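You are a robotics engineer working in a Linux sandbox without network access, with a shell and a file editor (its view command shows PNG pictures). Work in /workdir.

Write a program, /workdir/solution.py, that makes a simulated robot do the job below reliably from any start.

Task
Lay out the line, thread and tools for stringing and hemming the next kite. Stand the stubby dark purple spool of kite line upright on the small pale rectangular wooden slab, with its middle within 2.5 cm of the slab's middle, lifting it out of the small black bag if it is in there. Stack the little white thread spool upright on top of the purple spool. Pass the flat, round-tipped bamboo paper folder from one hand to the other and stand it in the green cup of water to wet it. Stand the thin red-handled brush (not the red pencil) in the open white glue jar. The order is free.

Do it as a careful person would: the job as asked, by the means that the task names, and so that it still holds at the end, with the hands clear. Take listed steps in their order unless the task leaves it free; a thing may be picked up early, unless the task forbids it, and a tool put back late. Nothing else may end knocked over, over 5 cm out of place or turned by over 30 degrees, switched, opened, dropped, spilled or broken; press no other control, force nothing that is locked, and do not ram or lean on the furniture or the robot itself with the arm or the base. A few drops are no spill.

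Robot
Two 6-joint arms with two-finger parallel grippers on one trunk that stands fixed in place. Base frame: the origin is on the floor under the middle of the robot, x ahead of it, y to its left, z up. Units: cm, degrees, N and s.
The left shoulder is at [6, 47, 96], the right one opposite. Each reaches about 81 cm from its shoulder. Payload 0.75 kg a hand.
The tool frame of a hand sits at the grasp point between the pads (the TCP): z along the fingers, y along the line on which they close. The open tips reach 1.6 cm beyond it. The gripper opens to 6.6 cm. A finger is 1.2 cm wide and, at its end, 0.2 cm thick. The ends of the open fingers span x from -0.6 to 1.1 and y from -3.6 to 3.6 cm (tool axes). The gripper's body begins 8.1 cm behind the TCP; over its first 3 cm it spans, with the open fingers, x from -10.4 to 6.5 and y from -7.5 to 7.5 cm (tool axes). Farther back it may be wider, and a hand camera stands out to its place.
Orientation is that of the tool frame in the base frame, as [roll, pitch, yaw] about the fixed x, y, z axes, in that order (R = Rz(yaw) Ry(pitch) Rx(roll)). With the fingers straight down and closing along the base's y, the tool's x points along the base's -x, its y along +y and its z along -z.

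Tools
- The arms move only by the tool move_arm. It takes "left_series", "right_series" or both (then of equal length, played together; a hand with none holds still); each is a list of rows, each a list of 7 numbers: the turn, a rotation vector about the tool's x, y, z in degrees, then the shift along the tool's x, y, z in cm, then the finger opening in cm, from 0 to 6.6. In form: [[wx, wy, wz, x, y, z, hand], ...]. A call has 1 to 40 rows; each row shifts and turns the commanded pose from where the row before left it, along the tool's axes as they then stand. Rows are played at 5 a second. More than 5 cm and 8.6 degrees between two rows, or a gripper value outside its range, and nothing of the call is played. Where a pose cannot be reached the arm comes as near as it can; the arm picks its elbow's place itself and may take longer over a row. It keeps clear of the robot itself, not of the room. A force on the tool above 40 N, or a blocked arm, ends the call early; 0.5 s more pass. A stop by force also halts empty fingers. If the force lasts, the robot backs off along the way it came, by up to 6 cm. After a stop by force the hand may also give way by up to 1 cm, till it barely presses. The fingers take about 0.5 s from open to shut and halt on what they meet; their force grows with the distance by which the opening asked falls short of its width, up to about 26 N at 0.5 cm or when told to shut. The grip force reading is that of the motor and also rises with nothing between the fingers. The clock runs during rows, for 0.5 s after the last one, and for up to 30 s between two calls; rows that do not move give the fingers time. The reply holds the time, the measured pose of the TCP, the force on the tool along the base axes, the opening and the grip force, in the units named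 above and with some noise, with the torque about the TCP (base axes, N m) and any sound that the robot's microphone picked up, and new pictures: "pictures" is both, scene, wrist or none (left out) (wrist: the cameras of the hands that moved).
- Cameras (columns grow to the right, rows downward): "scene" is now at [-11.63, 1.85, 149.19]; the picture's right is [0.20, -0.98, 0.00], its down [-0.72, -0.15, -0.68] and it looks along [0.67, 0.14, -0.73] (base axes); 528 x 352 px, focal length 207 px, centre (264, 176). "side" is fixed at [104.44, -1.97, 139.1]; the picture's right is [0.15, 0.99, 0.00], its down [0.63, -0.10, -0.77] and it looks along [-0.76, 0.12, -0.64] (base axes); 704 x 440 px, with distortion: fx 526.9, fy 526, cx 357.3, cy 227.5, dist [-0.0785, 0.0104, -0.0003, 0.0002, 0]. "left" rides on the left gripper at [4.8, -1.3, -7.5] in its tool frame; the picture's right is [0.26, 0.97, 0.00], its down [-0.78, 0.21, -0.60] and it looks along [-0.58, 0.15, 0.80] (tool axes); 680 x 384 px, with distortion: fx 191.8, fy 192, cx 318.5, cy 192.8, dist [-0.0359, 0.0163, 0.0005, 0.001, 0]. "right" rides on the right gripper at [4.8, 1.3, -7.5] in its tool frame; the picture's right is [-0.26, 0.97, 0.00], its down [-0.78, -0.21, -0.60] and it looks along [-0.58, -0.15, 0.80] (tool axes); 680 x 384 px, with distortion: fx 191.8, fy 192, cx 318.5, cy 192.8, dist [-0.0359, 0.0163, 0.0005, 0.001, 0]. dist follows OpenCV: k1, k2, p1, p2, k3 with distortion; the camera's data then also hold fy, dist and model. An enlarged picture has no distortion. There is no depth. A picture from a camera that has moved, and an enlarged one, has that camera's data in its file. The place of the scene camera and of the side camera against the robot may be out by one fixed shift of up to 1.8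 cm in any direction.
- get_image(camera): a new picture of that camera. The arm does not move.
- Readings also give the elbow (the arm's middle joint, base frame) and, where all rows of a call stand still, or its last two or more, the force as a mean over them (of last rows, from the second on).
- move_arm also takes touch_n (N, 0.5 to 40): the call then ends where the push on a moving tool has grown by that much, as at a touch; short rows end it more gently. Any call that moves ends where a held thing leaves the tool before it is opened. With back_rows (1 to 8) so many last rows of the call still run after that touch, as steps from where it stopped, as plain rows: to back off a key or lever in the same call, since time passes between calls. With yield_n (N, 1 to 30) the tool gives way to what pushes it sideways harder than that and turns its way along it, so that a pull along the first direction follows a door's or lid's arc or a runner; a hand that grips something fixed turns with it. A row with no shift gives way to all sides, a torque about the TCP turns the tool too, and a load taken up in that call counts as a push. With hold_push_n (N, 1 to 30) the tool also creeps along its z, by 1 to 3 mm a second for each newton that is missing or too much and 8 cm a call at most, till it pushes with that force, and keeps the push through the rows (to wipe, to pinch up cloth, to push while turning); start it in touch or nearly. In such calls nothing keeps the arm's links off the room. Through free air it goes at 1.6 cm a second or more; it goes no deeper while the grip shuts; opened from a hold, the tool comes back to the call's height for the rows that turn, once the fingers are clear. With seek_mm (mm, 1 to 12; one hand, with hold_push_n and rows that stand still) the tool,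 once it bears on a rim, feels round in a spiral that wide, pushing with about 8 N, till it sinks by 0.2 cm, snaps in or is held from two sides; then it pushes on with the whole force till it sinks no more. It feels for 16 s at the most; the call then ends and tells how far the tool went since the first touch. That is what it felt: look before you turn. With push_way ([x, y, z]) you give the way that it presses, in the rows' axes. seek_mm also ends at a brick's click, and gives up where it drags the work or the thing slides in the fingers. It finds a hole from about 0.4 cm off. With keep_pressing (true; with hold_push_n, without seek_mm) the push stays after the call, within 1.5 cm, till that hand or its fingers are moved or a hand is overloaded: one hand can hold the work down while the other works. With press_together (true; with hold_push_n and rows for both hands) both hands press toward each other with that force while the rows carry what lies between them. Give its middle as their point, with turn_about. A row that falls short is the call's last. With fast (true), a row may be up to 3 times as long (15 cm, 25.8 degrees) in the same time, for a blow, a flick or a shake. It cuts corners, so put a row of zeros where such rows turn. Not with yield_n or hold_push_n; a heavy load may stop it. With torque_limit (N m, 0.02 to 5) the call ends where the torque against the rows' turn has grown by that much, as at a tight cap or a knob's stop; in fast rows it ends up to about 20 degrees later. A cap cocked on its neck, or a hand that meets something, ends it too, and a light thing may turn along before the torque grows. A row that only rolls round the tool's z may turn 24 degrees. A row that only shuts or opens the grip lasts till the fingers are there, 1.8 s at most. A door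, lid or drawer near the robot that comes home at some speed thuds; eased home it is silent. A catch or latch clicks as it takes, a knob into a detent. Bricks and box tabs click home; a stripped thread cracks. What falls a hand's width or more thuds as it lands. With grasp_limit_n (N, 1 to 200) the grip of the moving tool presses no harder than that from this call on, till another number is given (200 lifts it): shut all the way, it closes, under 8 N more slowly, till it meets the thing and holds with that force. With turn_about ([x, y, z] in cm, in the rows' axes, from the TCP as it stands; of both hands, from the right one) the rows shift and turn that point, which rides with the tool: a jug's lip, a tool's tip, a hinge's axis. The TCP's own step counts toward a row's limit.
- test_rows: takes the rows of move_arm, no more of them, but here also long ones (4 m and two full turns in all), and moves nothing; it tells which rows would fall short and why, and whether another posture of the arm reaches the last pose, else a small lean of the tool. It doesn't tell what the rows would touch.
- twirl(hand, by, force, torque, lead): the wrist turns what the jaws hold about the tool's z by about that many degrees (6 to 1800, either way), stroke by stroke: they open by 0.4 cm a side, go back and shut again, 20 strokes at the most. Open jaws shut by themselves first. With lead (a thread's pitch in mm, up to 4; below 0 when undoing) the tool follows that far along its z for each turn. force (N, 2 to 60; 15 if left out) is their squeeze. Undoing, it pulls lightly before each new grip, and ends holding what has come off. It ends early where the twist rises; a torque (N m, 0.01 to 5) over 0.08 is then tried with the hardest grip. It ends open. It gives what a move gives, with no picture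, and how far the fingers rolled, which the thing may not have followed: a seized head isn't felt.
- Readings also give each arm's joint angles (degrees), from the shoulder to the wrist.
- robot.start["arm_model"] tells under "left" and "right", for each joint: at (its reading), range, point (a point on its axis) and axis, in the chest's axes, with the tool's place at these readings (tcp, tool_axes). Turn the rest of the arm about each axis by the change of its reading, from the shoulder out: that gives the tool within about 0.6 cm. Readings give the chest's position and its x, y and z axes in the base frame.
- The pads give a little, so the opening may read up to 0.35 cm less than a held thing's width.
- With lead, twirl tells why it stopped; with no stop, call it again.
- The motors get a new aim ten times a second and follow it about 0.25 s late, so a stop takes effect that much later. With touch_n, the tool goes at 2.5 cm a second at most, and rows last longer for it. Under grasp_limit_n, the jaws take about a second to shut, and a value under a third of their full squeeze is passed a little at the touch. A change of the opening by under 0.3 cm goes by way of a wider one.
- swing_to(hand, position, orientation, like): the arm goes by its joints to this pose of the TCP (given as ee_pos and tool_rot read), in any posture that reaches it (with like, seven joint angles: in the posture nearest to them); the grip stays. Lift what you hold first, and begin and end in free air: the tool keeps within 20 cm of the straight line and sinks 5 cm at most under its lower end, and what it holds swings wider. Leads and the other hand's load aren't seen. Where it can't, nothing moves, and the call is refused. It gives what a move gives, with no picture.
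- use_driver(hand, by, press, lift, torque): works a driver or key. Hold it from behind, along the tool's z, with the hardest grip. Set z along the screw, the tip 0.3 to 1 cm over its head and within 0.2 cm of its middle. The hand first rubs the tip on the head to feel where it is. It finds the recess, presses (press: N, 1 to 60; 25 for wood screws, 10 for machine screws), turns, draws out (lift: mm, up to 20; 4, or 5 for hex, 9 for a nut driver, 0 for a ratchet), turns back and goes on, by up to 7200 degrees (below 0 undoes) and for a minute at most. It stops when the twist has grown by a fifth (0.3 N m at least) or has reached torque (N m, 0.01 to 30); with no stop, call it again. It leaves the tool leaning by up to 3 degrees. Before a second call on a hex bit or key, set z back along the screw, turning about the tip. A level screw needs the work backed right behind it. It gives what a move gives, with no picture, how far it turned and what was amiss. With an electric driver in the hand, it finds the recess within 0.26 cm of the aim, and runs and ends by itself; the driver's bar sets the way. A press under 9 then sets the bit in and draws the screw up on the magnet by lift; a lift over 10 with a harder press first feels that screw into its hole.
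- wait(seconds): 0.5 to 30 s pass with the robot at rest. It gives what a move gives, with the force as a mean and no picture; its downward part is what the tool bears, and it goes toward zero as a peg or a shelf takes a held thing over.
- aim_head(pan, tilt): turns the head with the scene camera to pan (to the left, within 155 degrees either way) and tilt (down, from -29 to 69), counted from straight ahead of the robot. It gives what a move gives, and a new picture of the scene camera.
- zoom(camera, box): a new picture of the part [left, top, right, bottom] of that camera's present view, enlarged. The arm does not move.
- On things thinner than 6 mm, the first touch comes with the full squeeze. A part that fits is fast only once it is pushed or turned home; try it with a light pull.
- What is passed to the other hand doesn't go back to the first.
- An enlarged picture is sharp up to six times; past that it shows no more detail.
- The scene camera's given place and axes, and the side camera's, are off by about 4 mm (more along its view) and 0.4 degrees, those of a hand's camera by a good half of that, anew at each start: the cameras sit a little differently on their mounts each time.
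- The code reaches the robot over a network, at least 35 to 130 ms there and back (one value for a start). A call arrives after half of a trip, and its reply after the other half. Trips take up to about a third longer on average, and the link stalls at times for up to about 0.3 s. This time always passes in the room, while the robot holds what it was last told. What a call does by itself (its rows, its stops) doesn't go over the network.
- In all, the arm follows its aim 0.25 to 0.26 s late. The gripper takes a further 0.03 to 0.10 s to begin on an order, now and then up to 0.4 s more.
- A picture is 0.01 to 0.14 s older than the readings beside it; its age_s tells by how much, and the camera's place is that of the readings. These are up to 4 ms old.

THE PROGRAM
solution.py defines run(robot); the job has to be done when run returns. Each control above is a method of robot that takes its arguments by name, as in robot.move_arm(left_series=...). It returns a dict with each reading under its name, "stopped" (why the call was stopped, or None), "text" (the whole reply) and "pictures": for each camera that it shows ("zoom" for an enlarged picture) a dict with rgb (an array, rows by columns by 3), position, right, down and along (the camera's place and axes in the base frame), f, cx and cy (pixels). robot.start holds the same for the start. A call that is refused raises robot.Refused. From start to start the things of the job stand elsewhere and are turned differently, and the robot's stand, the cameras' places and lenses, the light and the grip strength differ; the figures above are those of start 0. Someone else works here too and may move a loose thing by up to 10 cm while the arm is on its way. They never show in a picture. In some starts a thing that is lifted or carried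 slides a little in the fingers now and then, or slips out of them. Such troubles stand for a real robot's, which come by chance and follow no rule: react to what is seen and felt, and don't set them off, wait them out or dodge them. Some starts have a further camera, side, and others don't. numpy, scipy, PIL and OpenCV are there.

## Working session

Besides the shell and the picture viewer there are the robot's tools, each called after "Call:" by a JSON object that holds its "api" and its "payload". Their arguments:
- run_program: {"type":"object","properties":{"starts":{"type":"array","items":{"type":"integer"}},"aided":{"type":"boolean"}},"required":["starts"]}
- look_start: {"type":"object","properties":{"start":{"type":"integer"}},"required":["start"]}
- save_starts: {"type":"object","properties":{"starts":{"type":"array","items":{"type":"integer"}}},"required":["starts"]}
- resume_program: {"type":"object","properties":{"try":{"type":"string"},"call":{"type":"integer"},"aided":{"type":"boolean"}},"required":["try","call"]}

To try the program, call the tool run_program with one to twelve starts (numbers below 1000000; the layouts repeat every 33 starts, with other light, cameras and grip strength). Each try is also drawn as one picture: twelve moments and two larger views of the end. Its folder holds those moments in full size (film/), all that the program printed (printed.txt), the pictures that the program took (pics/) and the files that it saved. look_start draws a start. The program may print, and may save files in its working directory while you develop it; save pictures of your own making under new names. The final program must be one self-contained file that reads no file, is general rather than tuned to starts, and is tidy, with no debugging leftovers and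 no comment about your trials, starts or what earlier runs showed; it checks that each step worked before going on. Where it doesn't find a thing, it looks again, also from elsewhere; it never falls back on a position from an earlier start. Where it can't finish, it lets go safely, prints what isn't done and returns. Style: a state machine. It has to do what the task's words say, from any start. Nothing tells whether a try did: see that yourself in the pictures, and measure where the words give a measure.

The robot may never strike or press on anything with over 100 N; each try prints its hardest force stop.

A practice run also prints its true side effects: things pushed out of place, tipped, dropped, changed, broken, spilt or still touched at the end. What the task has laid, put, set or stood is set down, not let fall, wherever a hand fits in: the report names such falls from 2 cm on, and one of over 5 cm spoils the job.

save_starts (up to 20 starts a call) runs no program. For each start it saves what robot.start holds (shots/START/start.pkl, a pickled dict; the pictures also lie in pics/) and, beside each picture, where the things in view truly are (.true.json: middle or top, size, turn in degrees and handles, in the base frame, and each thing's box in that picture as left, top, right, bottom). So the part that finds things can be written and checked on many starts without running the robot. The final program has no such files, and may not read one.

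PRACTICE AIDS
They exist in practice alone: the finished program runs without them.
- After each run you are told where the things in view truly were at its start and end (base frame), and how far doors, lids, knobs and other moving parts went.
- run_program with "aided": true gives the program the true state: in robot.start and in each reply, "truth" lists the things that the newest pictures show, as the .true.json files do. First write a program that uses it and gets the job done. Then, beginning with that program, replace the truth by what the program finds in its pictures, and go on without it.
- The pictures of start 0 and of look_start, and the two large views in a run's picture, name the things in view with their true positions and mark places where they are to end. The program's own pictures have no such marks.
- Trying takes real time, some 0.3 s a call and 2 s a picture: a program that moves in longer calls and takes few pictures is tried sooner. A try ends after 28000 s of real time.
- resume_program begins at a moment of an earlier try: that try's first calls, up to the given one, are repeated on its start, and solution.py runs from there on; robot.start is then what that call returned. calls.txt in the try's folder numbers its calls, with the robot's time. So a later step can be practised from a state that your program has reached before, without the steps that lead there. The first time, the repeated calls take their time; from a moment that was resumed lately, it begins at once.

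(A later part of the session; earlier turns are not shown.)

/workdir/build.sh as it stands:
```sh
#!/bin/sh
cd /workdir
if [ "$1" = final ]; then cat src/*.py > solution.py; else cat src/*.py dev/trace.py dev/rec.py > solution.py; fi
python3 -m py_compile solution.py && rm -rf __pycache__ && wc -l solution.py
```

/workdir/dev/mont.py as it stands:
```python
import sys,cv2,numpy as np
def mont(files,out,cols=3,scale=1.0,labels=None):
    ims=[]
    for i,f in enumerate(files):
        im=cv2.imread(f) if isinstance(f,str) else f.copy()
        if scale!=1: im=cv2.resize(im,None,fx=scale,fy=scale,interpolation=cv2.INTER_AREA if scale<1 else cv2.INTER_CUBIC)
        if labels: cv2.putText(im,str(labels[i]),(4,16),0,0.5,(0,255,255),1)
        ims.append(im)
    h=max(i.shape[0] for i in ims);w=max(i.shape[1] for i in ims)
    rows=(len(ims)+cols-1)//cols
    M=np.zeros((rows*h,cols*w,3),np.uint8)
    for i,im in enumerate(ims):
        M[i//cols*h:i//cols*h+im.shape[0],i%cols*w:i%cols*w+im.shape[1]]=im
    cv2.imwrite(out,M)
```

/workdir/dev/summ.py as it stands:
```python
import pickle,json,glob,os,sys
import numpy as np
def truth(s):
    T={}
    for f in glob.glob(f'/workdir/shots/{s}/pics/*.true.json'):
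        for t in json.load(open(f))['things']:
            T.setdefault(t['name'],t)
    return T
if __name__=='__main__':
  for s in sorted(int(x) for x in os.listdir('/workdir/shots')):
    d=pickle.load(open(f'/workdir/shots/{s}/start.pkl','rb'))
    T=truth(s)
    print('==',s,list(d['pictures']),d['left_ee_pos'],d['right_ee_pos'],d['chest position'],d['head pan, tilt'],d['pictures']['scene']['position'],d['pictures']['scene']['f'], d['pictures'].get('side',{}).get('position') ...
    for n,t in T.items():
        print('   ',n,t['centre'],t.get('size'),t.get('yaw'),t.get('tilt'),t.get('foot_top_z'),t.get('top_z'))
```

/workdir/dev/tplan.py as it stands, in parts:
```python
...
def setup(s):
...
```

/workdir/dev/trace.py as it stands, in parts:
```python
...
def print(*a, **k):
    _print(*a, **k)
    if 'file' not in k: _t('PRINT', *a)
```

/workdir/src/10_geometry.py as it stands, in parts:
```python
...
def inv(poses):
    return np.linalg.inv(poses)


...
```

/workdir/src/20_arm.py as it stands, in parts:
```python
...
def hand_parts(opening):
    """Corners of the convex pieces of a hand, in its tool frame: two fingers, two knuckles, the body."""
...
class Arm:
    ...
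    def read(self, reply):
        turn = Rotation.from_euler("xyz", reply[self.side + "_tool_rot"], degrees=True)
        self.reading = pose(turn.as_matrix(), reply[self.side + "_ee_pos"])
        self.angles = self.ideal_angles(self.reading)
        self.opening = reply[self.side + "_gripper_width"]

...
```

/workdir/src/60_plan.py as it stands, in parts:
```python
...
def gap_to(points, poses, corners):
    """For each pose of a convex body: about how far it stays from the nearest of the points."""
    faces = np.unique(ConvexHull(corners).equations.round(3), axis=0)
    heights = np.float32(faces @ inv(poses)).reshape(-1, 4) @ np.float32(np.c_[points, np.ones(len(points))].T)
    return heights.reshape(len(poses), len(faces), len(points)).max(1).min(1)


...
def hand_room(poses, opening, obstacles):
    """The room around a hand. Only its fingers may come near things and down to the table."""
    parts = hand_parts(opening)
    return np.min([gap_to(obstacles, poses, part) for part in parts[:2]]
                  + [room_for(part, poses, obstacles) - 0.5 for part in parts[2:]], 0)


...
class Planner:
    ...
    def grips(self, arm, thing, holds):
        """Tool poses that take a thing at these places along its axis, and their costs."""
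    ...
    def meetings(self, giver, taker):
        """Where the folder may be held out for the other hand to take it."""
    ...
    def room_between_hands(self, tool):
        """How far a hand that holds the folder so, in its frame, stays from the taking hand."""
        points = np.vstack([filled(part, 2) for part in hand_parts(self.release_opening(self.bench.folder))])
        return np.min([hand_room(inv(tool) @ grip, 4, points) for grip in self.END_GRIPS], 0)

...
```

```bash
cd /workdir && cat src/60_plan*
```

```text
# ---------------------------------------------------------------- planning

HOVER = 7.0  # how far above a grip the hand stops to look
RETREAT = 7.0  # how far a hand draws back from what it has let go


def gap_to(points, poses, corners):
    """For each pose of a convex body: about how far it stays from the nearest of the points."""
    faces = np.unique(ConvexHull(corners).equations.round(3), axis=0)
    heights = np.float32(faces @ inv(poses)).reshape(-1, 4) @ np.float32(np.c_[points, np.ones(len(points))].T)
    return heights.reshape(len(poses), len(faces), len(points)).max(1).min(1)


def room_for(corners, poses, obstacles):
    """The same, with the table as a further obstacle."""
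    return np.minimum(gap_to(obstacles, poses, corners), apply(poses, corners)[..., 2].min(-1) - TABLE)


def hand_room(poses, opening, obstacles):
    """The room around a hand. Only its fingers may come near things and down to the table."""
    parts = hand_parts(opening)
    return np.min([gap_to(obstacles, poses, part) for part in parts[:2]]
                  + [room_for(part, poses, obstacles) - 0.5 for part in parts[2:]], 0)


def effort(arm, poses, ways, opening, obstacles):
    """A cost for each tool pose, with its ways in and out; infinite where it can't be taken."""
    stations = [poses] + [shifted(poses, way) for way in ways]
    slack = np.min([arm.slack(station) for station in stations], 0)
    cost, fit = np.full(len(poses), np.inf), slack > 1.5
    room = np.min([hand_room(station[fit], opening, obstacles) for station in stations], 0)
    tilt = np.arccos(np.clip(-poses[fit, 2, 2], -1, 1))
    cost[fit] = np.where(room > 0.1, 6 / (slack[fit] + 3) + 0.5 / (np.abs(room) + 0.3) + 0.4 * tilt ** 2, np.inf)
    return cost


@dataclass
class Places:
    """Poses to which a thing may be brought, the ways back from them, and their own costs."""

    poses: np.ndarray
    ways: np.ndarray
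    costs: np.ndarray


@dataclass
class Choice:
    """A tool pose, or a thing's pose with the way back from it, and what it costs."""

    cost: float = np.inf
    pose: np.ndarray = None
    way: np.ndarray = None

    def __bool__(self):
        return bool(np.isfinite(self.cost))


class Planner:
    """Chooses grips, places and ways that are within reach and clear of everything else."""

    # The second hand takes the folder's square end, in line with it and by its flat faces.
    END_GRIPS = pose(about(Z, [90 * DEG, -90 * DEG]) @ about(X, 180 * DEG), 5.75 * Z) @ pose(place=-PAD_MIDDLE * X)

    def __init__(self, bench):
        self.bench = bench

    def by_bag(self, thing):
        return self.bench.bag is not None and length((thing.place - self.bench.bag)[:2]) < 10

    def pick_opening(self, thing):
        return thing.width + (1.1 if thing is self.bench.purple and self.by_bag(thing) else 1.7)

    @staticmethod
    def release_opening(thing):
        return min(OPEN, thing.width + 2.2)

    @staticmethod
    def way_out(thing, tools):
        """A stick is left by drawing straight back, a spool by rising."""
        return -RETREAT * tools[..., :3, 2] if thing.is_stick else RETREAT * Z

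    def grips(self, arm, thing, holds):
        """Tool poses that take a thing at these places along its axis, and their costs."""
        headings = circle(15) if thing.stands else bearing(thing.pose[:3, 2]) + circle(180)
        heading, tilt, hold = combinations(headings, np.arange(-40, 57, 8) * DEG, holds)
        turns, points = hand_turn(heading, tilt), apply(thing.pose, np.outer(hold, Z))
        under = np.minimum(1.3, points[:, 2] - self.bench.support(points, thing.width / 2 + 0.8))
        pads = PAD_MIDDLE * X + np.outer(FINGERTIP - (under - 0.55 * np.abs(np.sin(tilt))) / np.cos(tilt), Z)
        poses = pose(turns, points) @ pose(place=-pads)
        costs = effort(arm, poses, [HOVER * Z], self.pick_opening(thing), self.bench.obstacles(thing))
        costs += 0.4 * tilt ** 2 + 0.05 * np.abs(hold - holds[0])
        if thing.stands and self.by_bag(thing):
            outward = (thing.place - self.bench.bag)[:2]
            costs += 2.5 * (turns[:, :2, 1] @ outward / max(length(outward), 2.5)) ** 2
        return poses, costs

    def goals(self, thing, target):
        """Where a thing may end: a stick slightly aslant in its vessel, a spool upright on top."""
        if thing.is_stick:
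            toward, lean, spin = combinations(circle(30), [11 * DEG, 19 * DEG], circle(30))
            turns = about(Z, toward) @ about(Y, lean) @ about(Z, spin + toward / 2)
            offset = np.maximum(0, 8 * np.tan(lean) - 1.7)
            return Places(thing.sunk(target, turns, offset, 0.9), turns[..., 2] * (2 * target.half[2] + 1.5),
                          offset * (0.3 if target is self.bench.jar else -0.2))
        yaw, flip = combinations(circle(15), circle(180))
        poses = pose(about(Z, yaw) @ about(X, flip), target.top + Z * (thing.half[2] + 0.05))
        return Places(poses, np.tile(4 * Z, (len(poses), 1)), np.zeros(len(poses)))

    def spare_places(self, arm, thing):
        """Free places on the table, from which a lying thing is easy to stand up."""
        points, obstacles = self.bench.rig.table.roomy, self.bench.obstacles(thing)
        index, veer, spin = combinations(np.arange(0, len(points), len(points) // 40 + 1), circle(45), circle(180))
        reach = points[index] - arm.shoulder
        upright = thing.stands and not thing.is_stick
        turns = about(Z, veer) @ about(X, spin) if upright else lying(bearing(-reach) + veer) @ about(Z, spin)
        poses = pose(turns, points[index] + Z * (thing.half[2 if upright else 0] + 0.1))
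        room = gap_to(obstacles, poses, lattice(*np.outer(thing.half, [-1, 1])))
        costs = np.abs(length(reach[:, :2]) - 52) / 8 + (0 if upright else 3 * (1 - np.cos(veer)))
        return Places(poses, np.tile(4 * Z, (len(poses), 1)), np.where(room > 2.5, costs, np.inf))

    def meetings(self, giver, taker):
        """Where the folder may be held out for the other hand to take it."""
        folder, obstacles = self.bench.folder, self.bench.obstacles(self.bench.folder)
        x, y, z, veer, slope, spin = combinations([-5, 2, 9], [-12, -3, 6], [9, 13, 19], [-25 * DEG, 0, 25 * DEG],
                                                  [35 * DEG, 50 * DEG], circle(180))
        turns = about(Z, bearing(taker.shoulder - giver.shoulder) + veer) @ about(Y, 90 * DEG - slope) @ about(Z, spin)
        poses = pose(turns, np.c_[self.bench.rig.table.roomy[:, 0].min() + 12 + x, y, TABLE + z])
        costs = np.min([self.taking_effort(taker, poses @ grip) for grip in self.END_GRIPS], 0) + 0.05 * z
        room = room_for(lattice(*np.outer(folder.half, [-1, 1])), poses, obstacles)
        standing = np.array([thing.place for thing in self.bench.things[1:] if thing.seen and thing.stands])
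        costs += 3 / (length((poses[:, None, :3, 3] - standing)[..., :2]).min(1) + 1)
        return Places(poses, np.zeros((len(poses), 3)), np.where(room > 2, costs, np.inf))

    def taking_effort(self, taker, tools):
        return effort(taker, tools, [-RETREAT * tools[:, :3, 2]], OPEN, self.bench.obstacles(self.bench.folder))

    def room_between_hands(self, tool):
        """How far a hand that holds the folder so, in its frame, stays from the taking hand."""
        points = np.vstack([filled(part, 2) for part in hand_parts(self.release_opening(self.bench.folder))])
        return np.min([hand_room(inv(tool) @ grip, 4, points) for grip in self.END_GRIPS], 0)

    def placing(self, arm, thing, grip, places):
        """The best of the places for a thing that sits in the tool frame at `grip`."""
        usable = np.flatnonzero(np.isfinite(places.costs))
        tools, ways = places.poses[usable] @ inv(grip), places.ways[usable]
        if not len(usable):
            return Choice()
        costs = places.costs[usable] + effort(arm, tools, [ways, self.way_out(thing, tools)],
                                              self.release_opening(thing), self.bench.obstacles(thing))
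        return Choice(costs.min(), places.poses[usable][costs.argmin()], ways[costs.argmin()])

    def picking(self, arm, thing, holds, places, to_pass=False):
        """The best grip by which a thing can be both taken and brought to one of the places."""
        poses, costs = self.grips(arm, thing, holds)
        if to_pass:
            room = self.room_between_hands(inv(thing.pose) @ poses)
            costs += np.where(room > 1.5, 2 / np.maximum(room, 1.5), np.inf)
        best = Choice()
        for i in np.argsort(costs):
            if costs[i] + places.costs.min() + 0.4 >= best.cost:
                break
            cost = costs[i] + self.placing(arm, thing, inv(poses[i]) @ thing.pose, places).cost
            if cost < best.cost:
                best = Choice(cost, poses[i])
        return best

    def way(self, arm, target, opening, load=None, grip=None):
        """Stops on the lowest way to a target that keeps the hand and its load well clear."""
        obstacles, start, ways = self.bench.obstacles(load), arm.pose, []
        for height in np.arange(min(start[2, 3], target[2, 3]), max(start[2, 3], target[2, 3], 98) + 6, 3):
            stops = [shifted(end, Z * (height - end[2, 3])) for end in (start, target) if end[2, 3] < height] + [target]
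            poses = route(arm, stops)
            room = hand_room(poses, opening, obstacles)
            room = np.minimum(room, poses[:, 2, 3] - FINGERTIP - TABLE)
            if load:
                room = np.minimum(room, room_for(lattice(*np.outer(load.half, [-1, 1])), poses @ grip, obstacles))
            from_ends = np.minimum(*[length((poses - end)[:, :2, 3]) + length((poses - end)[:, :3, :3]).sum(1) * 4
                                     for end in (start, target)])
            lack = np.max(np.minimum(2.5, min(room[0], room[-1]) - 0.3 + from_ends) - room)
            ways.append((max(lack, 0) + 0.3 * max(0, -arm.slack(poses).min()), stops))
            if ways[-1][0] == 0:
                break
        return min(ways, key=lambda entry: entry[0])[1]
```

```bash
cd /workdir && cat src/70_job* dev/trace.py dev/rec.py
```

```text
# ---------------------------------------------------------------- the job

class State(Enum):
    START = auto()
    SURVEY = auto()
    SEARCH = auto()
    CHOOSE = auto()
    PICK = auto()
    HAND_OVER = auto()
    PLACE = auto()
    SET_ASIDE = auto()
    RECOVER = auto()
    FINISH = auto()


@dataclass
class Step:
    """One thing that is to stand on or in another."""

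    thing: Thing
    target: Thing
    wording: str
    holds: tuple  # where along its axis it may be held for that, the best place first
    tries: int = 0

    def holds_good(self):
        thing, target = self.thing, self.target
        if not (thing.seen and target.seen and thing.stands):
            return False
        off = thing.place - target.top
        if thing.is_stick:
            return length(off[:2]) < target.half[0] + 0.5 and off[2] < 2
        return length(off[:2]) < min(2, target.half[0] / 2) and abs(off[2] - thing.half[2]) < 0.7


class Worker:
    """The state machine. Each state is a method of the same name that returns the next state."""

    MOST_TRIES, MOST_SETBACKS, MOST_STATES = 6, 14, 150
    PARK = {"left": pose(hand_turn(-75 * DEG, 20 * DEG), [38, 42, 100]),
            "right": pose(hand_turn(70 * DEG, 20 * DEG), [42, -37, 100])}
    LOOKOUTS = {"left": pose(hand_turn([-110 * DEG, 0], [0, -5 * DEG]), [[46, 24, 96], [40, 12, 95]]),
                "right": pose(hand_turn([0, 60 * DEG], [-5 * DEG, 5 * DEG]), [[38, -8, 94], [54, -18, 94]])}

    def __init__(self, robot):
        self.rig = Rig(robot)
        self.arms = list(self.rig.arms.values())
        self.bench = bench = Bench(self.rig)
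        self.planner = Planner(bench)
        self.steps = [Step(bench.folder, bench.cup, "passing the paper folder and standing it in the cup", (5, 4, 6)),
                      Step(bench.purple, bench.slab, "standing the purple spool on the slab", (0.5,)),
                      Step(bench.brush, bench.jar, "standing the brush in the glue jar", (4, 2.5, 5.5, 7)),
                      Step(bench.white, bench.purple, "stacking the white spool on the purple one", (0.5,))]
        self.step = self.arm = self.grasp = self.carry = None  # the step in hand, and how it is to go
        self.grip = None  # the pose of the held thing in the tool frame of self.arm
        self.giver = None  # the arm that has passed the folder on
        self.searched = False
        self.setbacks = 0

    def work(self):
        state = State.START
        for _ in range(self.MOST_STATES):
            try:
                state = getattr(self, state.name.lower())()
            except Setback as setback:
                print(f"Setback: {setback}")
                self.setbacks += 1
                state = State.RECOVER if self.setbacks < self.MOST_SETBACKS else State.FINISH
            if state is State.FINISH:
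                break
        self.finish()

    # ---- states

    def start(self):
        """Clears the view, maps the table and lets each hand find itself on that map."""
        rig, slab = self.rig, self.bench.slab
        for arm in self.arms:
            rig.swing(arm, self.PARK[arm.side])
        view = rig.map_table()
        if self.bench.locate(slab, [view]):
            sight = view.pose[:3, 3] - slab.place
            _, by_size = slab.fit([view], slab.pose, [0.1, 0.1, 3, 0, 0, 0], pose(np.c_[X, Y, sight / sight[2]]), 0.1)
            rig.lower_head(view, by_size[2, 3] - slab.place[2] + 0.2)
        for arm in self.arms:
            rig.find_mount(arm)
        self.survey()
        return State.SEARCH

    def survey(self):
        """Finds everything afresh, with the hands out of the way."""
        for arm in self.arms:
            self.park(arm)
        hands = [self.rig.hand_view(arm) for arm in self.arms]
        views = [self.rig.scene_view(), *hands]
        for thing in self.bench.things:
            thing.seen = self.bench.locate(thing, views)
        self.bench.locate_bag(views[0])
        self.searched = False
        return State.CHOOSE

    def search(self):
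        """Looks down on the table from several places, for whatever has not been seen."""
        self.searched = True
        for arm in self.arms:
            for lookout in self.LOOKOUTS[arm.side]:
                self.go(arm, lookout, OPEN)
                view = self.rig.hand_view(arm)
                for thing in self.bench.things:
                    thing.seen = thing.seen or self.bench.locate(thing, [view])
        return State.CHOOSE

    def choose(self):
        """Takes up the first open step for which there is a way."""
        steps = [step for step in self.open_steps() if step.tries < self.MOST_TRIES]
        if not self.searched and not all(step.thing.seen and step.target.seen for step in steps):
            return State.SEARCH
        waiting = [step.thing for step in self.open_steps()]
        steps = [step for step in steps if step.thing.seen and step.target.seen and step.target not in waiting]
        for options in (self.direct_options, self.detour_options):
            for step in steps:
                grasp, arm, carry = min(options(step), key=lambda option: option[0].cost)
                if grasp:
                    self.step, self.arm, self.carry = step, arm, carry
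                    self.grasp = inv(step.thing.pose) @ grasp.pose
                    return State.PICK
        return State.FINISH

    def pick(self):
        """Comes down on the thing in stages, looking at each, then grips and lifts it."""
        rig, arm, thing = self.rig, self.arm, self.step.thing
        opening = self.planner.pick_opening(thing)
        self.go(arm, shifted(thing.pose @ self.grasp, HOVER * Z), OPEN)
        if self.look(arm, thing):
            return State.CHOOSE
        lowest = apply(thing.pose @ self.grasp, hand_parts(opening)[0])[:, 2].min()
        clear = apply(thing.pose, thing.corners)[:, 2].max() - lowest + 1.2
        rig.move(arm, [shifted(thing.pose @ self.grasp, clear * Z)], 8, opening)
        if self.look(arm, thing):
            return State.CHOOSE
        self.step.tries += 1
        grasp = thing.pose @ self.grasp
        rig.move(arm, [shifted(grasp, (clear - 0.9) * Z), grasp], 4, touching=thing.is_stick)
        rig.grip(arm, thing.width, 0, 0)
        if not max(0.12, thing.width - 0.9) < arm.opening < thing.width + 0.4:
            raise Setback(f"the fingers missed the {thing.name}")
        self.grip = inv(arm.pose) @ thing.pose
        rig.move(arm, [shifted(arm.pose, (clear + 2) * Z)], 6)
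        return self.carry

    def hand_over(self):
        """Holds the folder out; the other hand takes its free end, and the first lets go."""
        rig, planner, giver, folder = self.rig, self.planner, self.arm, self.bench.folder
        taker = self.other(giver)
        self.look(giver)
        meeting = planner.placing(giver, folder, self.grip, planner.meetings(giver, taker))
        if not meeting or planner.room_between_hands(inv(self.grip)[None])[0] < 0.7:
            return State.SET_ASIDE
        self.go(giver, meeting.pose @ inv(self.grip))
        end = planner.END_GRIPS[planner.taking_effort(taker, meeting.pose @ planner.END_GRIPS).argmin()]

        def before_end(distance):
            return giver.pose @ self.grip @ end @ pose(place=-distance * Z)

        rig.move(taker, planner.way(taker, before_end(RETREAT + 6), OPEN) + [before_end(RETREAT)], opening=OPEN)
        self.look(taker)
        rig.move(taker, [before_end(4.5)], 8, 4)
        self.look(taker)
        rig.move(taker, [before_end(3.8), before_end(0)], 5)
        rig.settle(taker, before_end(0), 0.2)
        rig.grip(taker, 1.5, 0, 0)
        if not 0.2 < taker.opening < 1.3:
            raise Setback("the other hand missed the paper folder")
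        self.grip = inv(taker.pose) @ giver.pose @ self.grip
        self.arm, self.giver, self.carry = taker, giver, State.PLACE
        self.let_go(giver)
        return State.PLACE

    def place(self):
        """Brings the thing over its target, lowers it while the target stays put, and lets go."""
        rig, arm, thing, target = self.rig, self.arm, self.step.thing, self.step.target
        goal = self.planner.placing(arm, thing, self.grip, self.planner.goals(thing, target))
        if not goal:
            return State.SET_ASIDE
        planned = target.place

        def tool(share):
            return shifted(goal.pose, target.place - planned + share * goal.way) @ inv(self.grip)

        self.go(arm, tool(1))
        if self.look(arm, target) or length(difference(tool(1), arm.pose) * [1, 1, 1, 8, 8, 8]) > 1.8:
            return State.PLACE
        rig.move(arm, [tool(0.85), tool(0.6 if thing.is_stick else 0.25)], 5)
        if self.look(arm, refit=not thing.is_stick):
            rig.move(arm, [shifted(arm.pose, 0.5 * goal.way)], 8)
            return State.PLACE
        rig.move(arm, [tool(0)], 4 if thing.is_stick else 2.5, touching=True)
        self.let_go(arm)
        return State.SURVEY

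    def set_aside(self):
        """Puts the held thing down on a free part of the table."""
        arm, thing = self.arm, self.step.thing
        spot = self.planner.placing(arm, thing, self.grip, self.planner.spare_places(arm, thing))
        tool = (spot.pose if spot else thing.pose) @ inv(self.grip)
        tool = shifted(tool, Z * max(0, TABLE - apply(tool, np.vstack(hand_parts(thing.width)))[:, 2].min()))
        self.go(arm, shifted(tool, 4 * Z))
        self.rig.move(arm, [tool], 3, touching=True)
        self.let_go(arm)
        return State.SURVEY

    def recover(self):
        """Frees the empty hands, and carries on with what is still held."""
        if self.rig.table is None:
            return State.START
        if self.grip is not None:
            self.rig.grip(self.arm, 0, 0)
            if self.arm.opening < 0.12:
                self.grip = None
        for arm in sorted(self.arms, key=self.holds):
            if not self.holds(arm) and arm.jaws < OPEN:
                self.let_go(arm)
            elif not arm.aim_known:
                self.rig.move(arm, [shifted(arm.pose, 3 * Z)], 6)
            if not arm.aim_known:
                self.rig.swing(arm, arm.pose)
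        if self.grip is None:
            return State.SURVEY
        self.step.tries += 1
        return self.carry if self.step.tries < self.MOST_TRIES else State.SET_ASIDE

    def finish(self):
        """Leaves the hands empty and clear, and says what is not done."""
        try:
            if self.grip is not None:
                self.set_aside()
            for arm in self.arms:
                self.park(arm)
        except Setback as setback:
            print(f"Could not clear the hands: {setback}")
        for step in self.open_steps():
            print(f"Not done: {step.wording}")
        if not self.open_steps():
            print("All done.")

    # ---- what the states share

    def open_steps(self):
        return [step for step in self.steps
                if not step.holds_good() or step.thing is self.bench.folder and not self.giver]

    def other(self, arm):
        return self.arms[1 - self.arms.index(arm)]

    def holds(self, arm):
        return arm is self.arm and self.grip is not None

    def arms_for(self, thing):
        """A folder that has been passed on stays with the second hand."""
        return [self.other(self.giver)] if thing is self.bench.folder and self.giver else self.arms

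    def direct_options(self, step):
        """Ways to do a step in one go, each as (grasp, arm, the state after the pick)."""
        planner, thing, holds = self.planner, step.thing, step.holds
        if thing is self.bench.folder and not self.giver:
            taker, giver = sorted(self.arms, key=lambda arm: length(arm.shoulder - step.target.place))
            meetings = planner.meetings(giver, taker)
            return [(planner.picking(giver, thing, (-2, -1, -3, 0, -4, -5), meetings, True), giver, State.HAND_OVER)]
        if not thing.is_stick and not thing.stands:
            holds = (0,)
        elif thing is self.bench.purple and planner.by_bag(thing):
            holds = (1.6,)
        goals = planner.goals(thing, step.target)
        return [(planner.picking(arm, thing, holds, goals), arm, State.PLACE) for arm in self.arms_for(thing)]

    def detour_options(self, step):
        """Ways to lay a thing elsewhere, from where its step may be done."""
        planner, thing = self.planner, step.thing
        holds = (0, -2, 2, -4, 4, 6) if thing.is_stick else (0.5,)
        return [(planner.picking(arm, thing, holds, planner.spare_places(arm, thing)), arm, State.SET_ASIDE)
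                for arm in self.arms_for(thing)]

    def park(self, arm):
        if length((arm.pose - self.PARK[arm.side])[:3, 3]) > 7 or arm.jaws < OPEN:
            self.rig.move(arm, self.planner.way(arm, self.PARK[arm.side], OPEN), opening=OPEN)

    def go(self, arm, target, opening=None):
        """Takes a hand to a pose by a clear way, once the other is parked."""
        self.park(self.other(arm))
        if self.holds(arm):
            self.rig.move(arm, self.planner.way(arm, target, arm.opening, self.step.thing, self.grip), 13)
        else:
            self.rig.move(arm, self.planner.way(arm, target, OPEN), opening=opening)

    def look(self, arm, needed=None, refit=True):
        """Looks from a hand and from the head; tells whether anything has been moved."""
        middle = arm.pose[:3, 3] if needed is None else (arm.pose[:3, 3] + needed.place) / 2
        hand = self.rig.hand_view(arm)
        views = [self.rig.scene_view(middle, tiles=1, focal=1000), hand]
        if self.grip is not None:
            if self.arm.opening < 0.12:
                raise Setback(f"the {self.step.thing.name} has slipped out")
            if refit:
                self.refit_grip(views)
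        return self.bench.review(views, needed, None if self.grip is None else self.step.thing)

    def refit_grip(self, views):
        """Sees how the held thing has slid or swivelled between the fingers."""
        thing, tool = self.step.thing, self.arm.pose
        pads = tool @ pose(place=[PAD_MIDDLE, 0, 1])
        best = 0, None
        for swivel in (0, -20, 20, -40, 40):
            guess = pads @ pose(about(Y, swivel * DEG)) @ inv(pads) @ tool @ self.grip
            match, at = thing.fit(views, guess, [0.4, 0.15, 0.4, 0.02, 0.1, 0.02], pads, 0.3)
            best = best_fit([best, (match - 0.1 * bool(swivel), at)])
            if best[0] > 0.5:
                break
        if best[0] > 0.3:
            self.grip = inv(tool) @ best[1]

    def let_go(self, arm):
        """Opens the fingers gently and draws the hand clear."""
        thing = self.step.thing
        if self.holds(arm):
            thing.pose, self.grip = arm.pose @ self.grip, None
        wide = max(arm.opening, self.planner.release_opening(thing))
        self.rig.grip(arm, min(arm.opening + 0.7, wide), wide)
        self.rig.move(arm, [shifted(arm.pose, self.planner.way_out(thing, arm.pose))], 8)


def run(robot):
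    Worker(robot).work()


# ---- development trace
import time as _time
_TR = [open('trace.txt', 'w', buffering=1)]
_N = [0]; _LAST = [0]; _EXTRA = []
np.set_printoptions(precision=2, suppress=True, linewidth=200, floatmode='fixed')
def _t(*a): print('%3d' % _N[0], *a, file=_TR[0])
def _wrap(cls, name, before=None, after=None):
    f = getattr(cls, name)
    def g(self, *a, **k):
        m = before(self, *a, **k) if before else None
        r = f(self, *a, **k)
        if after: after(self, r, m, *a, **k)
        return r
    setattr(cls, name, g)
def _count(self, *a, **k): _N[0] += 1
def _called(self, r, m, c, **k):
    if r.get('stopped'): _t('STOP', r['stopped'])
    for l in r.get('text', '').split('\n'):
        if 'sound' in l.lower() or 'heard' in l.lower(): _t('SOUND', l[:150])
_wrap(Rig, 'call', _count, _called)
for _s in State: _wrap(Worker, _s.name.lower(), lambda self, n=_s.name: _t('==', n, self.step and self.step.thing.name, self.arm and self.arm.side, 'cpu %.0f' % _time.process_time()))
_bf = best_fit
def best_fit(f):
    r = _bf(f); _LAST[0] = r[0]; return r
def _desc(P): return '%s ax%s' % (P[:3, 3], P[:3, 2])
_wrap(Bench, 'locate', lambda self, th, *a, **k: th.pose, lambda self, r, m, th, views, *a, **k: (
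    _t('  loc', th.name, r, '%.2f' % _LAST[0], _desc(th.pose) if r else '', 'd%.2f' % length(th.place - m[:3, 3]) if r and m is not None else ''),
    _EXTRA.append(('loc', _N[0], th.name, th.pose, _LAST[0]))))
_wrap(Worker, 'refit_grip', lambda self, v: self.grip, lambda self, r, m, v: (
    _t('  refit %.2f' % _LAST[0], difference(self.grip, m) * [1, 1, 1, 57, 57, 57], 'w', self.arm.opening),
    _EXTRA.append(('loc', _N[0], self.step.thing.name, self.arm.pose @ self.grip, _LAST[0]))))
_wrap(Arm, 'learn', lambda self, *a: self.pose, lambda self, r, m, c, cov: _t('  learn', self.side, difference(self.pose, m) * [1, 1, 1, 57, 57, 57], 'res %.2f sd %.2f' % (length(difference(c @ inv(self.camera), self.pose)[:3]), np.sqrt(np.trace(cov[:3, :3])))))
def _ht(P): return 'tilt %.0f head %.0f' % (np.arccos(-P[2, 2]) / DEG, bearing(-P[:3, 0] + P[:3, 2] * 0) / DEG)
_wrap(Rig, 'move', None, lambda self, r, m, arm, stops, *a, **k: _t('  move', arm.side, len(stops), stops[-1][:3, 3], _ht(stops[-1]), 'err', difference(arm.pose, stops[-1])[:3], 'slack %.0f' % arm.slack(arm.pose)))
_wrap(Rig, 'grip', None, lambda self, r, m, arm, *o: _t('  grip', arm.side, arm.opening))
_wrap(Planner, 'picking', None, lambda self, r, m, arm, th, *a: _t('  plan', th.name, arm.side, '%.2f' % r.cost, (_ht(r.pose) + ' hold %.1f' % (inv(th.pose) @ r.pose)[2, 3]) if r else ''))
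_wrap(Bench, 'locate_bag', None, lambda self, *a: _t('  bag', self.bag))
def _viewed(self, v, m, *a, **k): _EXTRA.append(('view', _N[0], v.pose, np.packbits(v.clear > .5), v.wood, v.rgb.shape))
_wrap(Rig, 'hand_view', None, _viewed); _wrap(Rig, 'scene_view', None, _viewed)
_print = print
def print(*a, **k):
    _print(*a, **k)
    if 'file' not in k: _t('PRINT', *a)


# ---- development recorder
import pickle as _pickle, time as _time, traceback as _tb
class _Rec:
    def __init__(s, robot):
        s._r = robot; s.start = robot.start; s.Refused = robot.Refused; s.log = []
    def __getattr__(s, name):
        def f(**k):
            try: r = getattr(s._r, name)(**k)
            except s.Refused as e:
                s.log.append((name, k, str(e))); raise
            s.log.append((name, k, r)); return r
        return f
_run = run
def run(robot):
    rec = _Rec(robot)
    try: _run(rec)
    except Exception: print(_tb.format_exc())
    _pickle.dump((robot.start, rec.log, globals().get('_EXTRA')), open('log.pkl', 'wb'))
```

```bash
cd /workdir && cat dev/lib.py dev/tplan.py dev/tfind.py; ls dev
```

```text
"""dev helpers: loads src into this namespace and replays logs"""
import glob,pickle,sys,time,os
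sys.path.insert(0,'/workdir/dev')
from mont import mont
for _f in sorted(glob.glob('/workdir/src/*.py')): exec(compile(open(_f).read(),_f,'exec'))
np.set_printoptions(precision=2,suppress=True,linewidth=200,sign=' ',floatmode='fixed')
def load(run): return pickle.load(open(f'/workdir/runs/{run}/log.pkl','rb'))
def bgr(rgb): return np.ascontiguousarray(np.uint8(np.clip(rgb,0,255))[...,::-1])
def crop(view,point,half,out=300,im=None,gamma=1):
    c=view.project(np.array(point,float));h=half/view.pixel_size(np.array(point,float));k=out/2/h
    M=np.float32([[k,0,out/2-k*c[0]],[0,k,out/2-k*c[1]]])
    im=bgr(255*(np.clip(view.rgb,0,255)/255)**gamma) if im is None else im
    return cv2.warpAffine(im,M,(out,out),flags=cv2.INTER_CUBIC),M
class Fake:
    class Refused(Exception):pass
    def __init__(s,start,log): s.start=start;s.log=log;s.i=0
    def __getattr__(s,name):
        def f(**k):
            n,_,r=s.log[s.i][:3];s.i+=1
            assert n==name,(n,name,s.i)
            if isinstance(r,str): raise s.Refused(r)
            return r
        return f
def truths(start,log):
    T={}
    for r in [start]+[l[2] for l in log]:
        if not isinstance(r,str):
            for t in r.get('truth',[]): T.setdefault(t['name'],t)
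    return T
def ds(s):
    V,T=pickle.load(open(f'/workdir/dev/ds/{s}.pkl','rb'));out={}
    for n,d in V.items():
        v=View(d['pic'],d['pose']);v.clear=np.float32(d['clear']);v.wood=d['wood'];out[n]=v
    return out,T
TN=dict(purple='line spool',slab='dye sample board',white='thread spool',folder='bamboo paper folder',cup='rinse cup',brush='glue brush',jar='glue jar',bag='small open bag')
exec(open('/workdir/dev/lib.py').read())
from summ import truth
def setup(s):
    start=pickle.load(open(f'/workdir/shots/{s}/start.pkl','rb'));T=truth(s);W=Worker(Fake(start,[]));B=W.bench
    for n,th in zip(['slab','cup','jar','purple','white','folder','brush'],B.things):
        t=T.get(TN[n])
        if not t: continue
        y=t['yaw']*DEG;th.seen=True
        th.pose=pose(lying(y+np.pi) if th.is_stick or t['tilt']>45 else about(Z,y),t['centre'])
    if 'small open bag' in T: B.bag=np.r_[T['small open bag']['centre'][:2],TABLE]
    class Tb:pass
    x0=min(th.place[0] for th in B.things if th.seen)-5
    W.rig.table=Tb();W.rig.table.roomy=lattice(np.arange(x0+3,x0+35,.4),np.arange(-22,55,.4),[TABLE])
    return W
def ht(P): return 't%2.0f'%(np.arccos(-P[2,2])/DEG*np.sign(-P[2,0]+1e-6))
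if __name__=='__main__':
  for s in range(33):
    W=setup(s);o=[];t=time.time()
    for st in W.steps:
        if not(st.thing.seen and st.target.seen): o.append('?');continue
        g,arm,c=min(W.direct_options(st),key=lambda o:o[0].cost)
        if not g: o.append(st.thing.name[:3]+' NONE');continue
        grip=inv(g.pose)@st.thing.pose
        if c is State.HAND_OVER: arm=W.other(arm);grip=inv(Planner.END_GRIPS[0])
        p=W.planner.placing(arm,st.thing,grip,W.planner.goals(st.thing,st.target))
        o.append('%s %s %.1f %s>%s'%(st.thing.name[:3],arm.side[0],g.cost,ht(g.pose),ht(p.pose@inv(grip)) if p else 'NONE'));st.thing.pose=p.pose
    print(s,'%.0fs'%(time.time()-t),' | '.join(o))
exec(open('/workdir/dev/lib.py').read())
TH=dict(zip(['slab','cup','jar','purple','white','folder','brush'],make_things()))
def draw(th,view,at,half,out=260):
    im,M=crop(view,at[:3,3],half,out,gamma=.8);nearer=[]
    for part in sorted(th.parts,key=lambda part:view.pixel_size(apply(at,part[0]).mean(0))):
        e=Edge(view,at,*part,nearer);nearer.append(e)
        for p in view.project(apply(at,e.points)): cv2.circle(im,tuple(np.int32((M@np.r_[p,1])*16)),14,(0,255,0),-1,cv2.LINE_AA,4)
    return im
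def similarity(A,B):
    a=A[:,0]+1j*A[:,1];b=B[:,0]+1j*B[:,1];k=np.polyfit(a,b,1);return k,b-np.polyval(k,a)
if __name__=='__main__':
  F={}
  for s in range(99,110):
    V,T=ds(s);tm=TableMap(V['scene']);g=tm.layers[0][0].reshape(-1,3);g=g[tm.margin(g)>0]
    t=time.time();R={n:th.find([V['scene']],g) for n,th in TH.items()};F[s]=R
    A=np.array([T[TN[n]]['centre'] for n in TH]);B=np.array([R[n][1][:3,3] for n in TH]);ok=length(A-B)<4
    k,_=similarity(A[ok],B[ok]);r=B[:,0]+1j*B[:,1]-np.polyval(k,A[:,0]+1j*A[:,1])
    print(s,'%.1fs sc %.3f'%(time.time()-t,abs(k[0])),*['%s %.2f (%.2f %.2f)'%(n[:3],R[n][0],e.real,e.imag) for n,e in zip(TH,r)],[round((bearing(-R[n][1][:3,2])/DEG-T[TN[n]]['yaw']+180)%360-180) for n in('folder','brush')])
  pickle.dump(F,open('/tmp/F.pkl','wb'))
ds
ds.py
exp_data.py
exp_touch.py
kin.py
lib.py
mont.py
rec.py
reg.py
summ.py
summ.txt
t1.py
t2.py
t3.py
t4.py
t5.py
t6.py
t7.py
t8.py
tfind.py
tplan.py
trace.py
vis.py
```

```bash
cd /workdir && python3 - <<'E'
import re
p='src/60_plan.py';s=open(p).read()
s=s.replace("""        return np.min([hand_room(inv(tool) @ grip, 4, points) for grip in self.END_GRIPS], 0)""","""        return np.min([gap_to(points, inv(tool) @ grip, part) for grip in self.END_GRIPS for part in hand_parts(4)], 0)""")
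open(p,'w').write(s)
E
cat > /tmp/t.py <<'E'
exec(open('/workdir/dev/tplan.py').read().split("if __name__")[0])
W=setup(0);P=W.planner;B=W.bench
l,r=W.arms
m=P.meetings(r,l);print(np.isfinite(m.costs).sum(),m.costs.min())
m=P.meetings(l,r);print(np.isfinite(m.costs).sum(),m.costs.min())
poses,c=P.grips(r,B.folder,(-2,))
print(c)
print(P.room_between_hands(inv(B.folder.pose)@poses))
E
python3 /tmp/t.py; python3 dev/tplan.py
```

```text
214 1.128630747062348
240 1.0903907197275762
[  inf  1.10  0.68  0.49  0.39  0.30  0.44  1.08   inf   inf   inf   inf   inf   inf   inf   inf  1.23  0.89  1.11  1.41   inf   inf   inf   inf   inf   inf]
[-1.61 -0.92 -0.09 -0.09  0.90  2.69  4.53  5.67  5.70  5.76  5.85  5.97  6.13  5.74  5.64  5.57  5.53  5.19  4.55  3.48  2.23  1.10  0.23 -0.09 -0.10 -0.55]
0 2s pap l 2.8 t 8>t-19 | pur r 1.8 t24>t24 | bru l 1.8 t 0>t-79 | whi l 1.2 t24>t24
1 2s pap l 2.6 t-8>t19 | pur r 0.7 t 8>t 8 | bru l 1.3 t16>t-63 | whi r 0.8 t-8>t-8
2 2s pap l 2.5 t 0>t19 | pur r 1.0 t-16>t-16 | bru l 1.3 t16>t-63 | whi r 1.0 t 8>t 8
3 3s pap l 3.1 tnan>t19 | pur r 0.8 t 0>t 0 | bru l 1.9 t 0>t79 | whi r 0.8 t 8>t 8
4 1s pap l 2.5 t 0>t-19 | pur r 0.7 t 0>t 0 | bru l 2.0 tnan>t-79 | whi r 1.0 t-8>t-8
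5 3s pap l 3.3 t 8>t19 | pur r 0.9 t-16>t-16 | bru l 1.4 t-24>t57 | whi r 0.9 t-8>t-8
6 2s pap l 2.4 t 8>t19 | pur r 0.9 t16>t16 | bru l 2.2 t 0>t-79 | whi r 0.8 t-8>t-8
7 2s pap l 2.5 t 8>t19 | pur r 2.1 t40>t40 | bru l 2.6 t-8>t-87 | whi r 1.1 t-24>t-24
8 2s pap l 2.5 t 0>t19 | pur r 1.0 t16>t16 | bru l 1.5 t-16>t63 | whi l 1.1 t-16>t-16
9 1s pap l 2.5 t 0>t-19 | pur r 1.0 t-8>t-8 | bru l 1.5 t 0>t-79 | whi r 0.9 t-8>t-8
10 2s pap l 2.6 t 8>t19 | pur r 0.8 t 8>t 8 | bru l 1.4 t40>t-39 | whi r 0.9 t-8>t-8
11 1s pap l 2.7 t 0>t-19 | pur r 0.9 t16>t16 | bru l 1.3 t32>t-49 | whi r 1.1 t-16>t-16
12 3s pap l 3.2 t 0>t19 | pur r 0.9 t 8>t 8 | bru l 1.8 t16>t-63 | whi r 0.8 t 0>t 0
13 2s pap l 2.6 t 0>t19 | pur r 0.8 t 8>t 8 | bru NONE | whi l 1.1 t16>t16
14 3s pap l 2.5 t 0>t19 | pur r 2.0 t-32>t58 | bru l 2.0 t32>t-47 | whi l 1.1 t-24>t-24
15 1s pap l 2.6 t 0>t-19 | pur r 0.7 t 8>t 8 | bru l 2.0 t 0>t-80 | whi r 1.0 t-16>t-16
16 2s pap l 2.6 t 0>t-19 | pur r 1.0 t-16>t-16 | bru l 2.0 t16>t-65 | whi r 1.0 t 8>t 8
17 1s pap l 2.6 t 0>t19 | pur r 0.8 t 8>t 8 | bru l 2.0 t 8>t-71 | whi r 0.9 t-8>t-8
18 1s pap l 2.7 t 8>t19 | pur r 0.7 tnan>t 0 | bru l 2.3 t-8>t-87 | whi r 1.3 t-24>t-24
19 2s pap l 2.6 t 0>t-19 | pur r 0.8 t-16>t-16 | bru l 2.3 t-8>t-87 | whi r 0.9 t 0>t 0
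20 2s pap l 2.6 t 0>t19 | pur r 0.7 t-8>t-8 | bru l 3.1 t24>t103 | whi r 1.0 t-8>t-8
21 1s pap l 2.5 t 8>t19 | pur r 0.8 t 8>t 8 | bru l 1.7 t 8>t-71 | whi r 0.9 t-8>t-8
22 1s pap l 3.4 t 0>t-19 | pur r 0.7 t 8>t 8 | bru l 2.1 t 8>t-71 | whi r 0.8 t-8>t-8
23 1s pap l 2.6 tnan>t-19 | pur r 0.8 t-8>t-8 | bru l 2.5 t32>t-47 | whi l 1.1 t-16>t-16
24 2s pap l 2.8 t-8>t-19 | pur r 0.7 t 0>t 0 | bru l 1.3 t32>t-47 | whi r 0.8 t 8>t 8
25 1s pap l 2.8 t 8>t-19 | pur r 0.7 t 8>t 8 | bru l 2.6 t-8>t-87 | whi r 0.9 t-8>t-8
26 2s pap l 2.7 t 8>t-19 | pur r 0.9 t-16>t-16 | bru l 2.2 t 0>t-79 | whi r 0.9 t-8>t-8
27 1s pap l 2.6 t 0>t-19 | pur r 0.9 t-16>t-16 | bru l 1.5 t16>t-63 | whi r 0.9 t-8>t-8
28 1s pap l 3.3 t 0>t-19 | pur r 0.7 t 0>t 0 | bru l 1.3 t16>t-63 | whi r 1.1 t-16>t-16
29 1s pap l 3.0 t 0>t-19 | pur r 0.7 t 8>t 8 | bru l 1.6 t 0>t-80 | whi r 1.0 t-8>t-8
30 2s pap l 2.5 t 8>t-19 | pur r 1.1 t-16>t-16 | bru l 1.8 t 8>t-71 | whi r 1.0 t16>t16
31 3s pap l 2.8 t 8>t19 | pur r 0.9 t 8>t 8 | bru l 2.2 tnan>t-79 | whi r 0.9 t-8>t-8
32 2s pap l 2.7 t-8>t-19 | pur r 0.8 t-8>t-8 | bru l 1.4 t-32>t47 | whi r 0.9 t 0>t 0/workdir/dev/tplan.py:15: RuntimeWarning: invalid value encountered in arccos
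  def ht(P): return 't%2.0f'%(np.arccos(-P[2,2])/DEG*np.sign(-P[2,0]+1e-6))
```

```bash
cd /workdir && ./build.sh
```

```text
1555 solution.py
```

Call:
{"api": "run_program", "payload": {"starts": [100,99], "aided": true}}

```text
start 100: the program ran to its end; ended at 306 s after 161 calls; force stops 0; side effects: none; picture: runs/007_start100/film.png
truly, at the start (base frame, cm): line spool middle [47.6, -22.8, 73.8], turned -9.0 degrees; dye sample board middle [35.1, -2.1, 72.2], turned 101.0 degrees; thread spool middle [31.8, -15.2, 73.9], turned 3.0 degrees; bamboo paper folder middle [38.3, -24.0, 72.1], turned 113.0 degrees; rinse cup middle [37.1, 28.7, 76.1], turned -123.0 degrees; glue brush middle [31.1, 11.3, 72.1], turned 158.0 degrees; glue jar middle [53.4, 25.9, 76.4], turned -65.0 degrees; small open bag middle [55.5, -22.8, 73.4]; paper offcut middle [53.5, -15.8, 72.0], its own corners [[49.9, -14.4, 71.8], [51.0, -17.0, 71.8], [54.4, -17.3, 72.1], [56.8, -14.5, 71.8]], 100% lying open; paper offcut middle [54.0, -8.7, 72.0], its own corners [[51.8, -4.8, 71.8], [52.8, -10.0, 72.2], [55.7, -13.0, 71.8], [54.9, -2.6, 71.8]], 100% lying open; paper offcut middle [57.3, -13.5, 72.0], its own corners [[55.2, -12.7, 71.9], [55.7, -13.7, 71.9], [59.5, -15.0, 71.8], [58.1, -12.8, 71.8]], 100% lying open; paper offcut middle [59.7, -11.4, 72.0], its own corners [[59.2, -8.9, 71.8], [58.3, -13.0, 71.8], [60.8, -12.3, 72.0], [60.9, -10.3, 71.8]], 100% lying open; paper offcut middle [57.2, -5.3, 71.9], its own corners [[55.0, -2.3, 71.8], [51.9, -4.6, 71.8], [60.8, -8.6, 71.8], [60.5, -5.3, 71.8]], 100% lying open; paper offcut middle [60.2, -2.0, 71.9], its own corners [[58.2, -0.7, 72.3], [58.5, -4.4, 71.9], [61.7, -5.5, 71.8],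 [61.8, 0.4, 71.8]], 100% lying open
truly, at the end (base frame, cm): line spool middle [35.2, -2.0, 74.7], turned 57.0 degrees; dye sample board middle [35.1, -2.1, 72.2], turned 101.0 degrees; thread spool middle [35.1, -2.1, 78.8], turned -176.0 degrees; bamboo paper folder middle [36.8, 26.9, 78.6], turned 78.0 degrees; rinse cup middle [37.1, 28.7, 76.1], turned -123.0 degrees; glue brush middle [53.9, 24.6, 80.0], turned 98.0 degrees; glue jar middle [53.4, 25.9, 76.4], turned -65.0 degrees; small open bag middle [55.5, -22.8, 73.4]; paper offcut middle [53.5, -15.8, 72.0], its own corners [[49.9, -14.4, 71.8], [51.0, -17.0, 71.8], [54.4, -17.3, 72.1], [56.8, -14.5, 71.8]], 100% lying open; paper offcut middle [57.3, -13.5, 72.0], its own corners [[55.2, -12.7, 71.9], [55.7, -13.7, 71.9], [59.5, -15.0, 71.8], [58.1, -12.8, 71.8]], 100% lying open; paper offcut middle [54.0, -8.7, 72.0], its own corners [[51.8, -4.8, 71.8], [52.8, -10.0, 72.2], [55.7, -13.0, 71.8], [54.9, -2.6, 71.8]], 100% lying open; paper offcut middle [59.7, -11.4, 72.0], its own corners [[59.2, -8.9, 71.8], [58.3, -13.0, 71.8], [60.8, -12.3, 72.0], [60.9, -10.3, 71.8]], 100% lying open; paper strip middle [73.3, -30.0, 72.0], its own corners [[64.8, -28.2, 72.0], [65.1, -30.7, 72.0], [82.0, -31.1, 72.0], [81.3, -29.0, 72.0]], 100% lying open
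Not done: standing the brush in the glue jar

start 99: the program ran to its end; ended at 277 s after 161 calls; force stops 0; side effects: none; picture: runs/007_start99/film.png
truly, at the start (base frame, cm): line spool middle [58.4, -15.4, 73.8], turned -19.0 degrees; dye sample board middle [48.3, 2.1, 72.2], turned 12.0 degrees; thread spool middle [33.9, -7.1, 73.9], turned 176.0 degrees; bamboo paper folder middle [42.7, -18.9, 72.1], turned -135.0 degrees; rinse cup middle [43.4, 23.3, 76.1], turned 117.0 degrees; glue brush middle [33.6, 12.6, 72.1], turned -102.0 degrees; glue jar middle [57.7, 26.7, 76.4], turned 142.0 degrees
truly, at the end (base frame, cm): line spool middle [48.2, 2.1, 74.7], turned 73.0 degrees; dye sample board middle [48.3, 2.1, 72.2], turned 12.0 degrees; thread spool middle [48.1, 2.3, 78.8], turned -106.0 degrees; bamboo paper folder middle [43.9, 24.9, 79.3], turned -111.0 degrees; rinse cup middle [43.4, 23.3, 76.1], turned 117.0 degrees; glue brush middle [58.4, 25.4, 80.0], turned 96.0 degrees; glue jar middle [57.7, 26.7, 76.4], turned 142.0 degrees; small open bag middle [60.3, -17.7, 73.4]; paper offcut middle [58.5, -10.8, 72.0], its own corners [[54.9, -9.4, 71.8], [56.0, -12.0, 71.8], [59.4, -12.3, 72.1], [61.8, -9.5, 71.8]], 100% lying open; paper offcut middle [62.3, -8.5, 72.0], its own corners [[60.2, -7.7, 71.9], [60.7, -8.7, 71.9], [64.5, -9.9, 71.8], [63.1, -7.8, 71.8]], 100% lying open
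Not done: standing the brush in the glue jar
```

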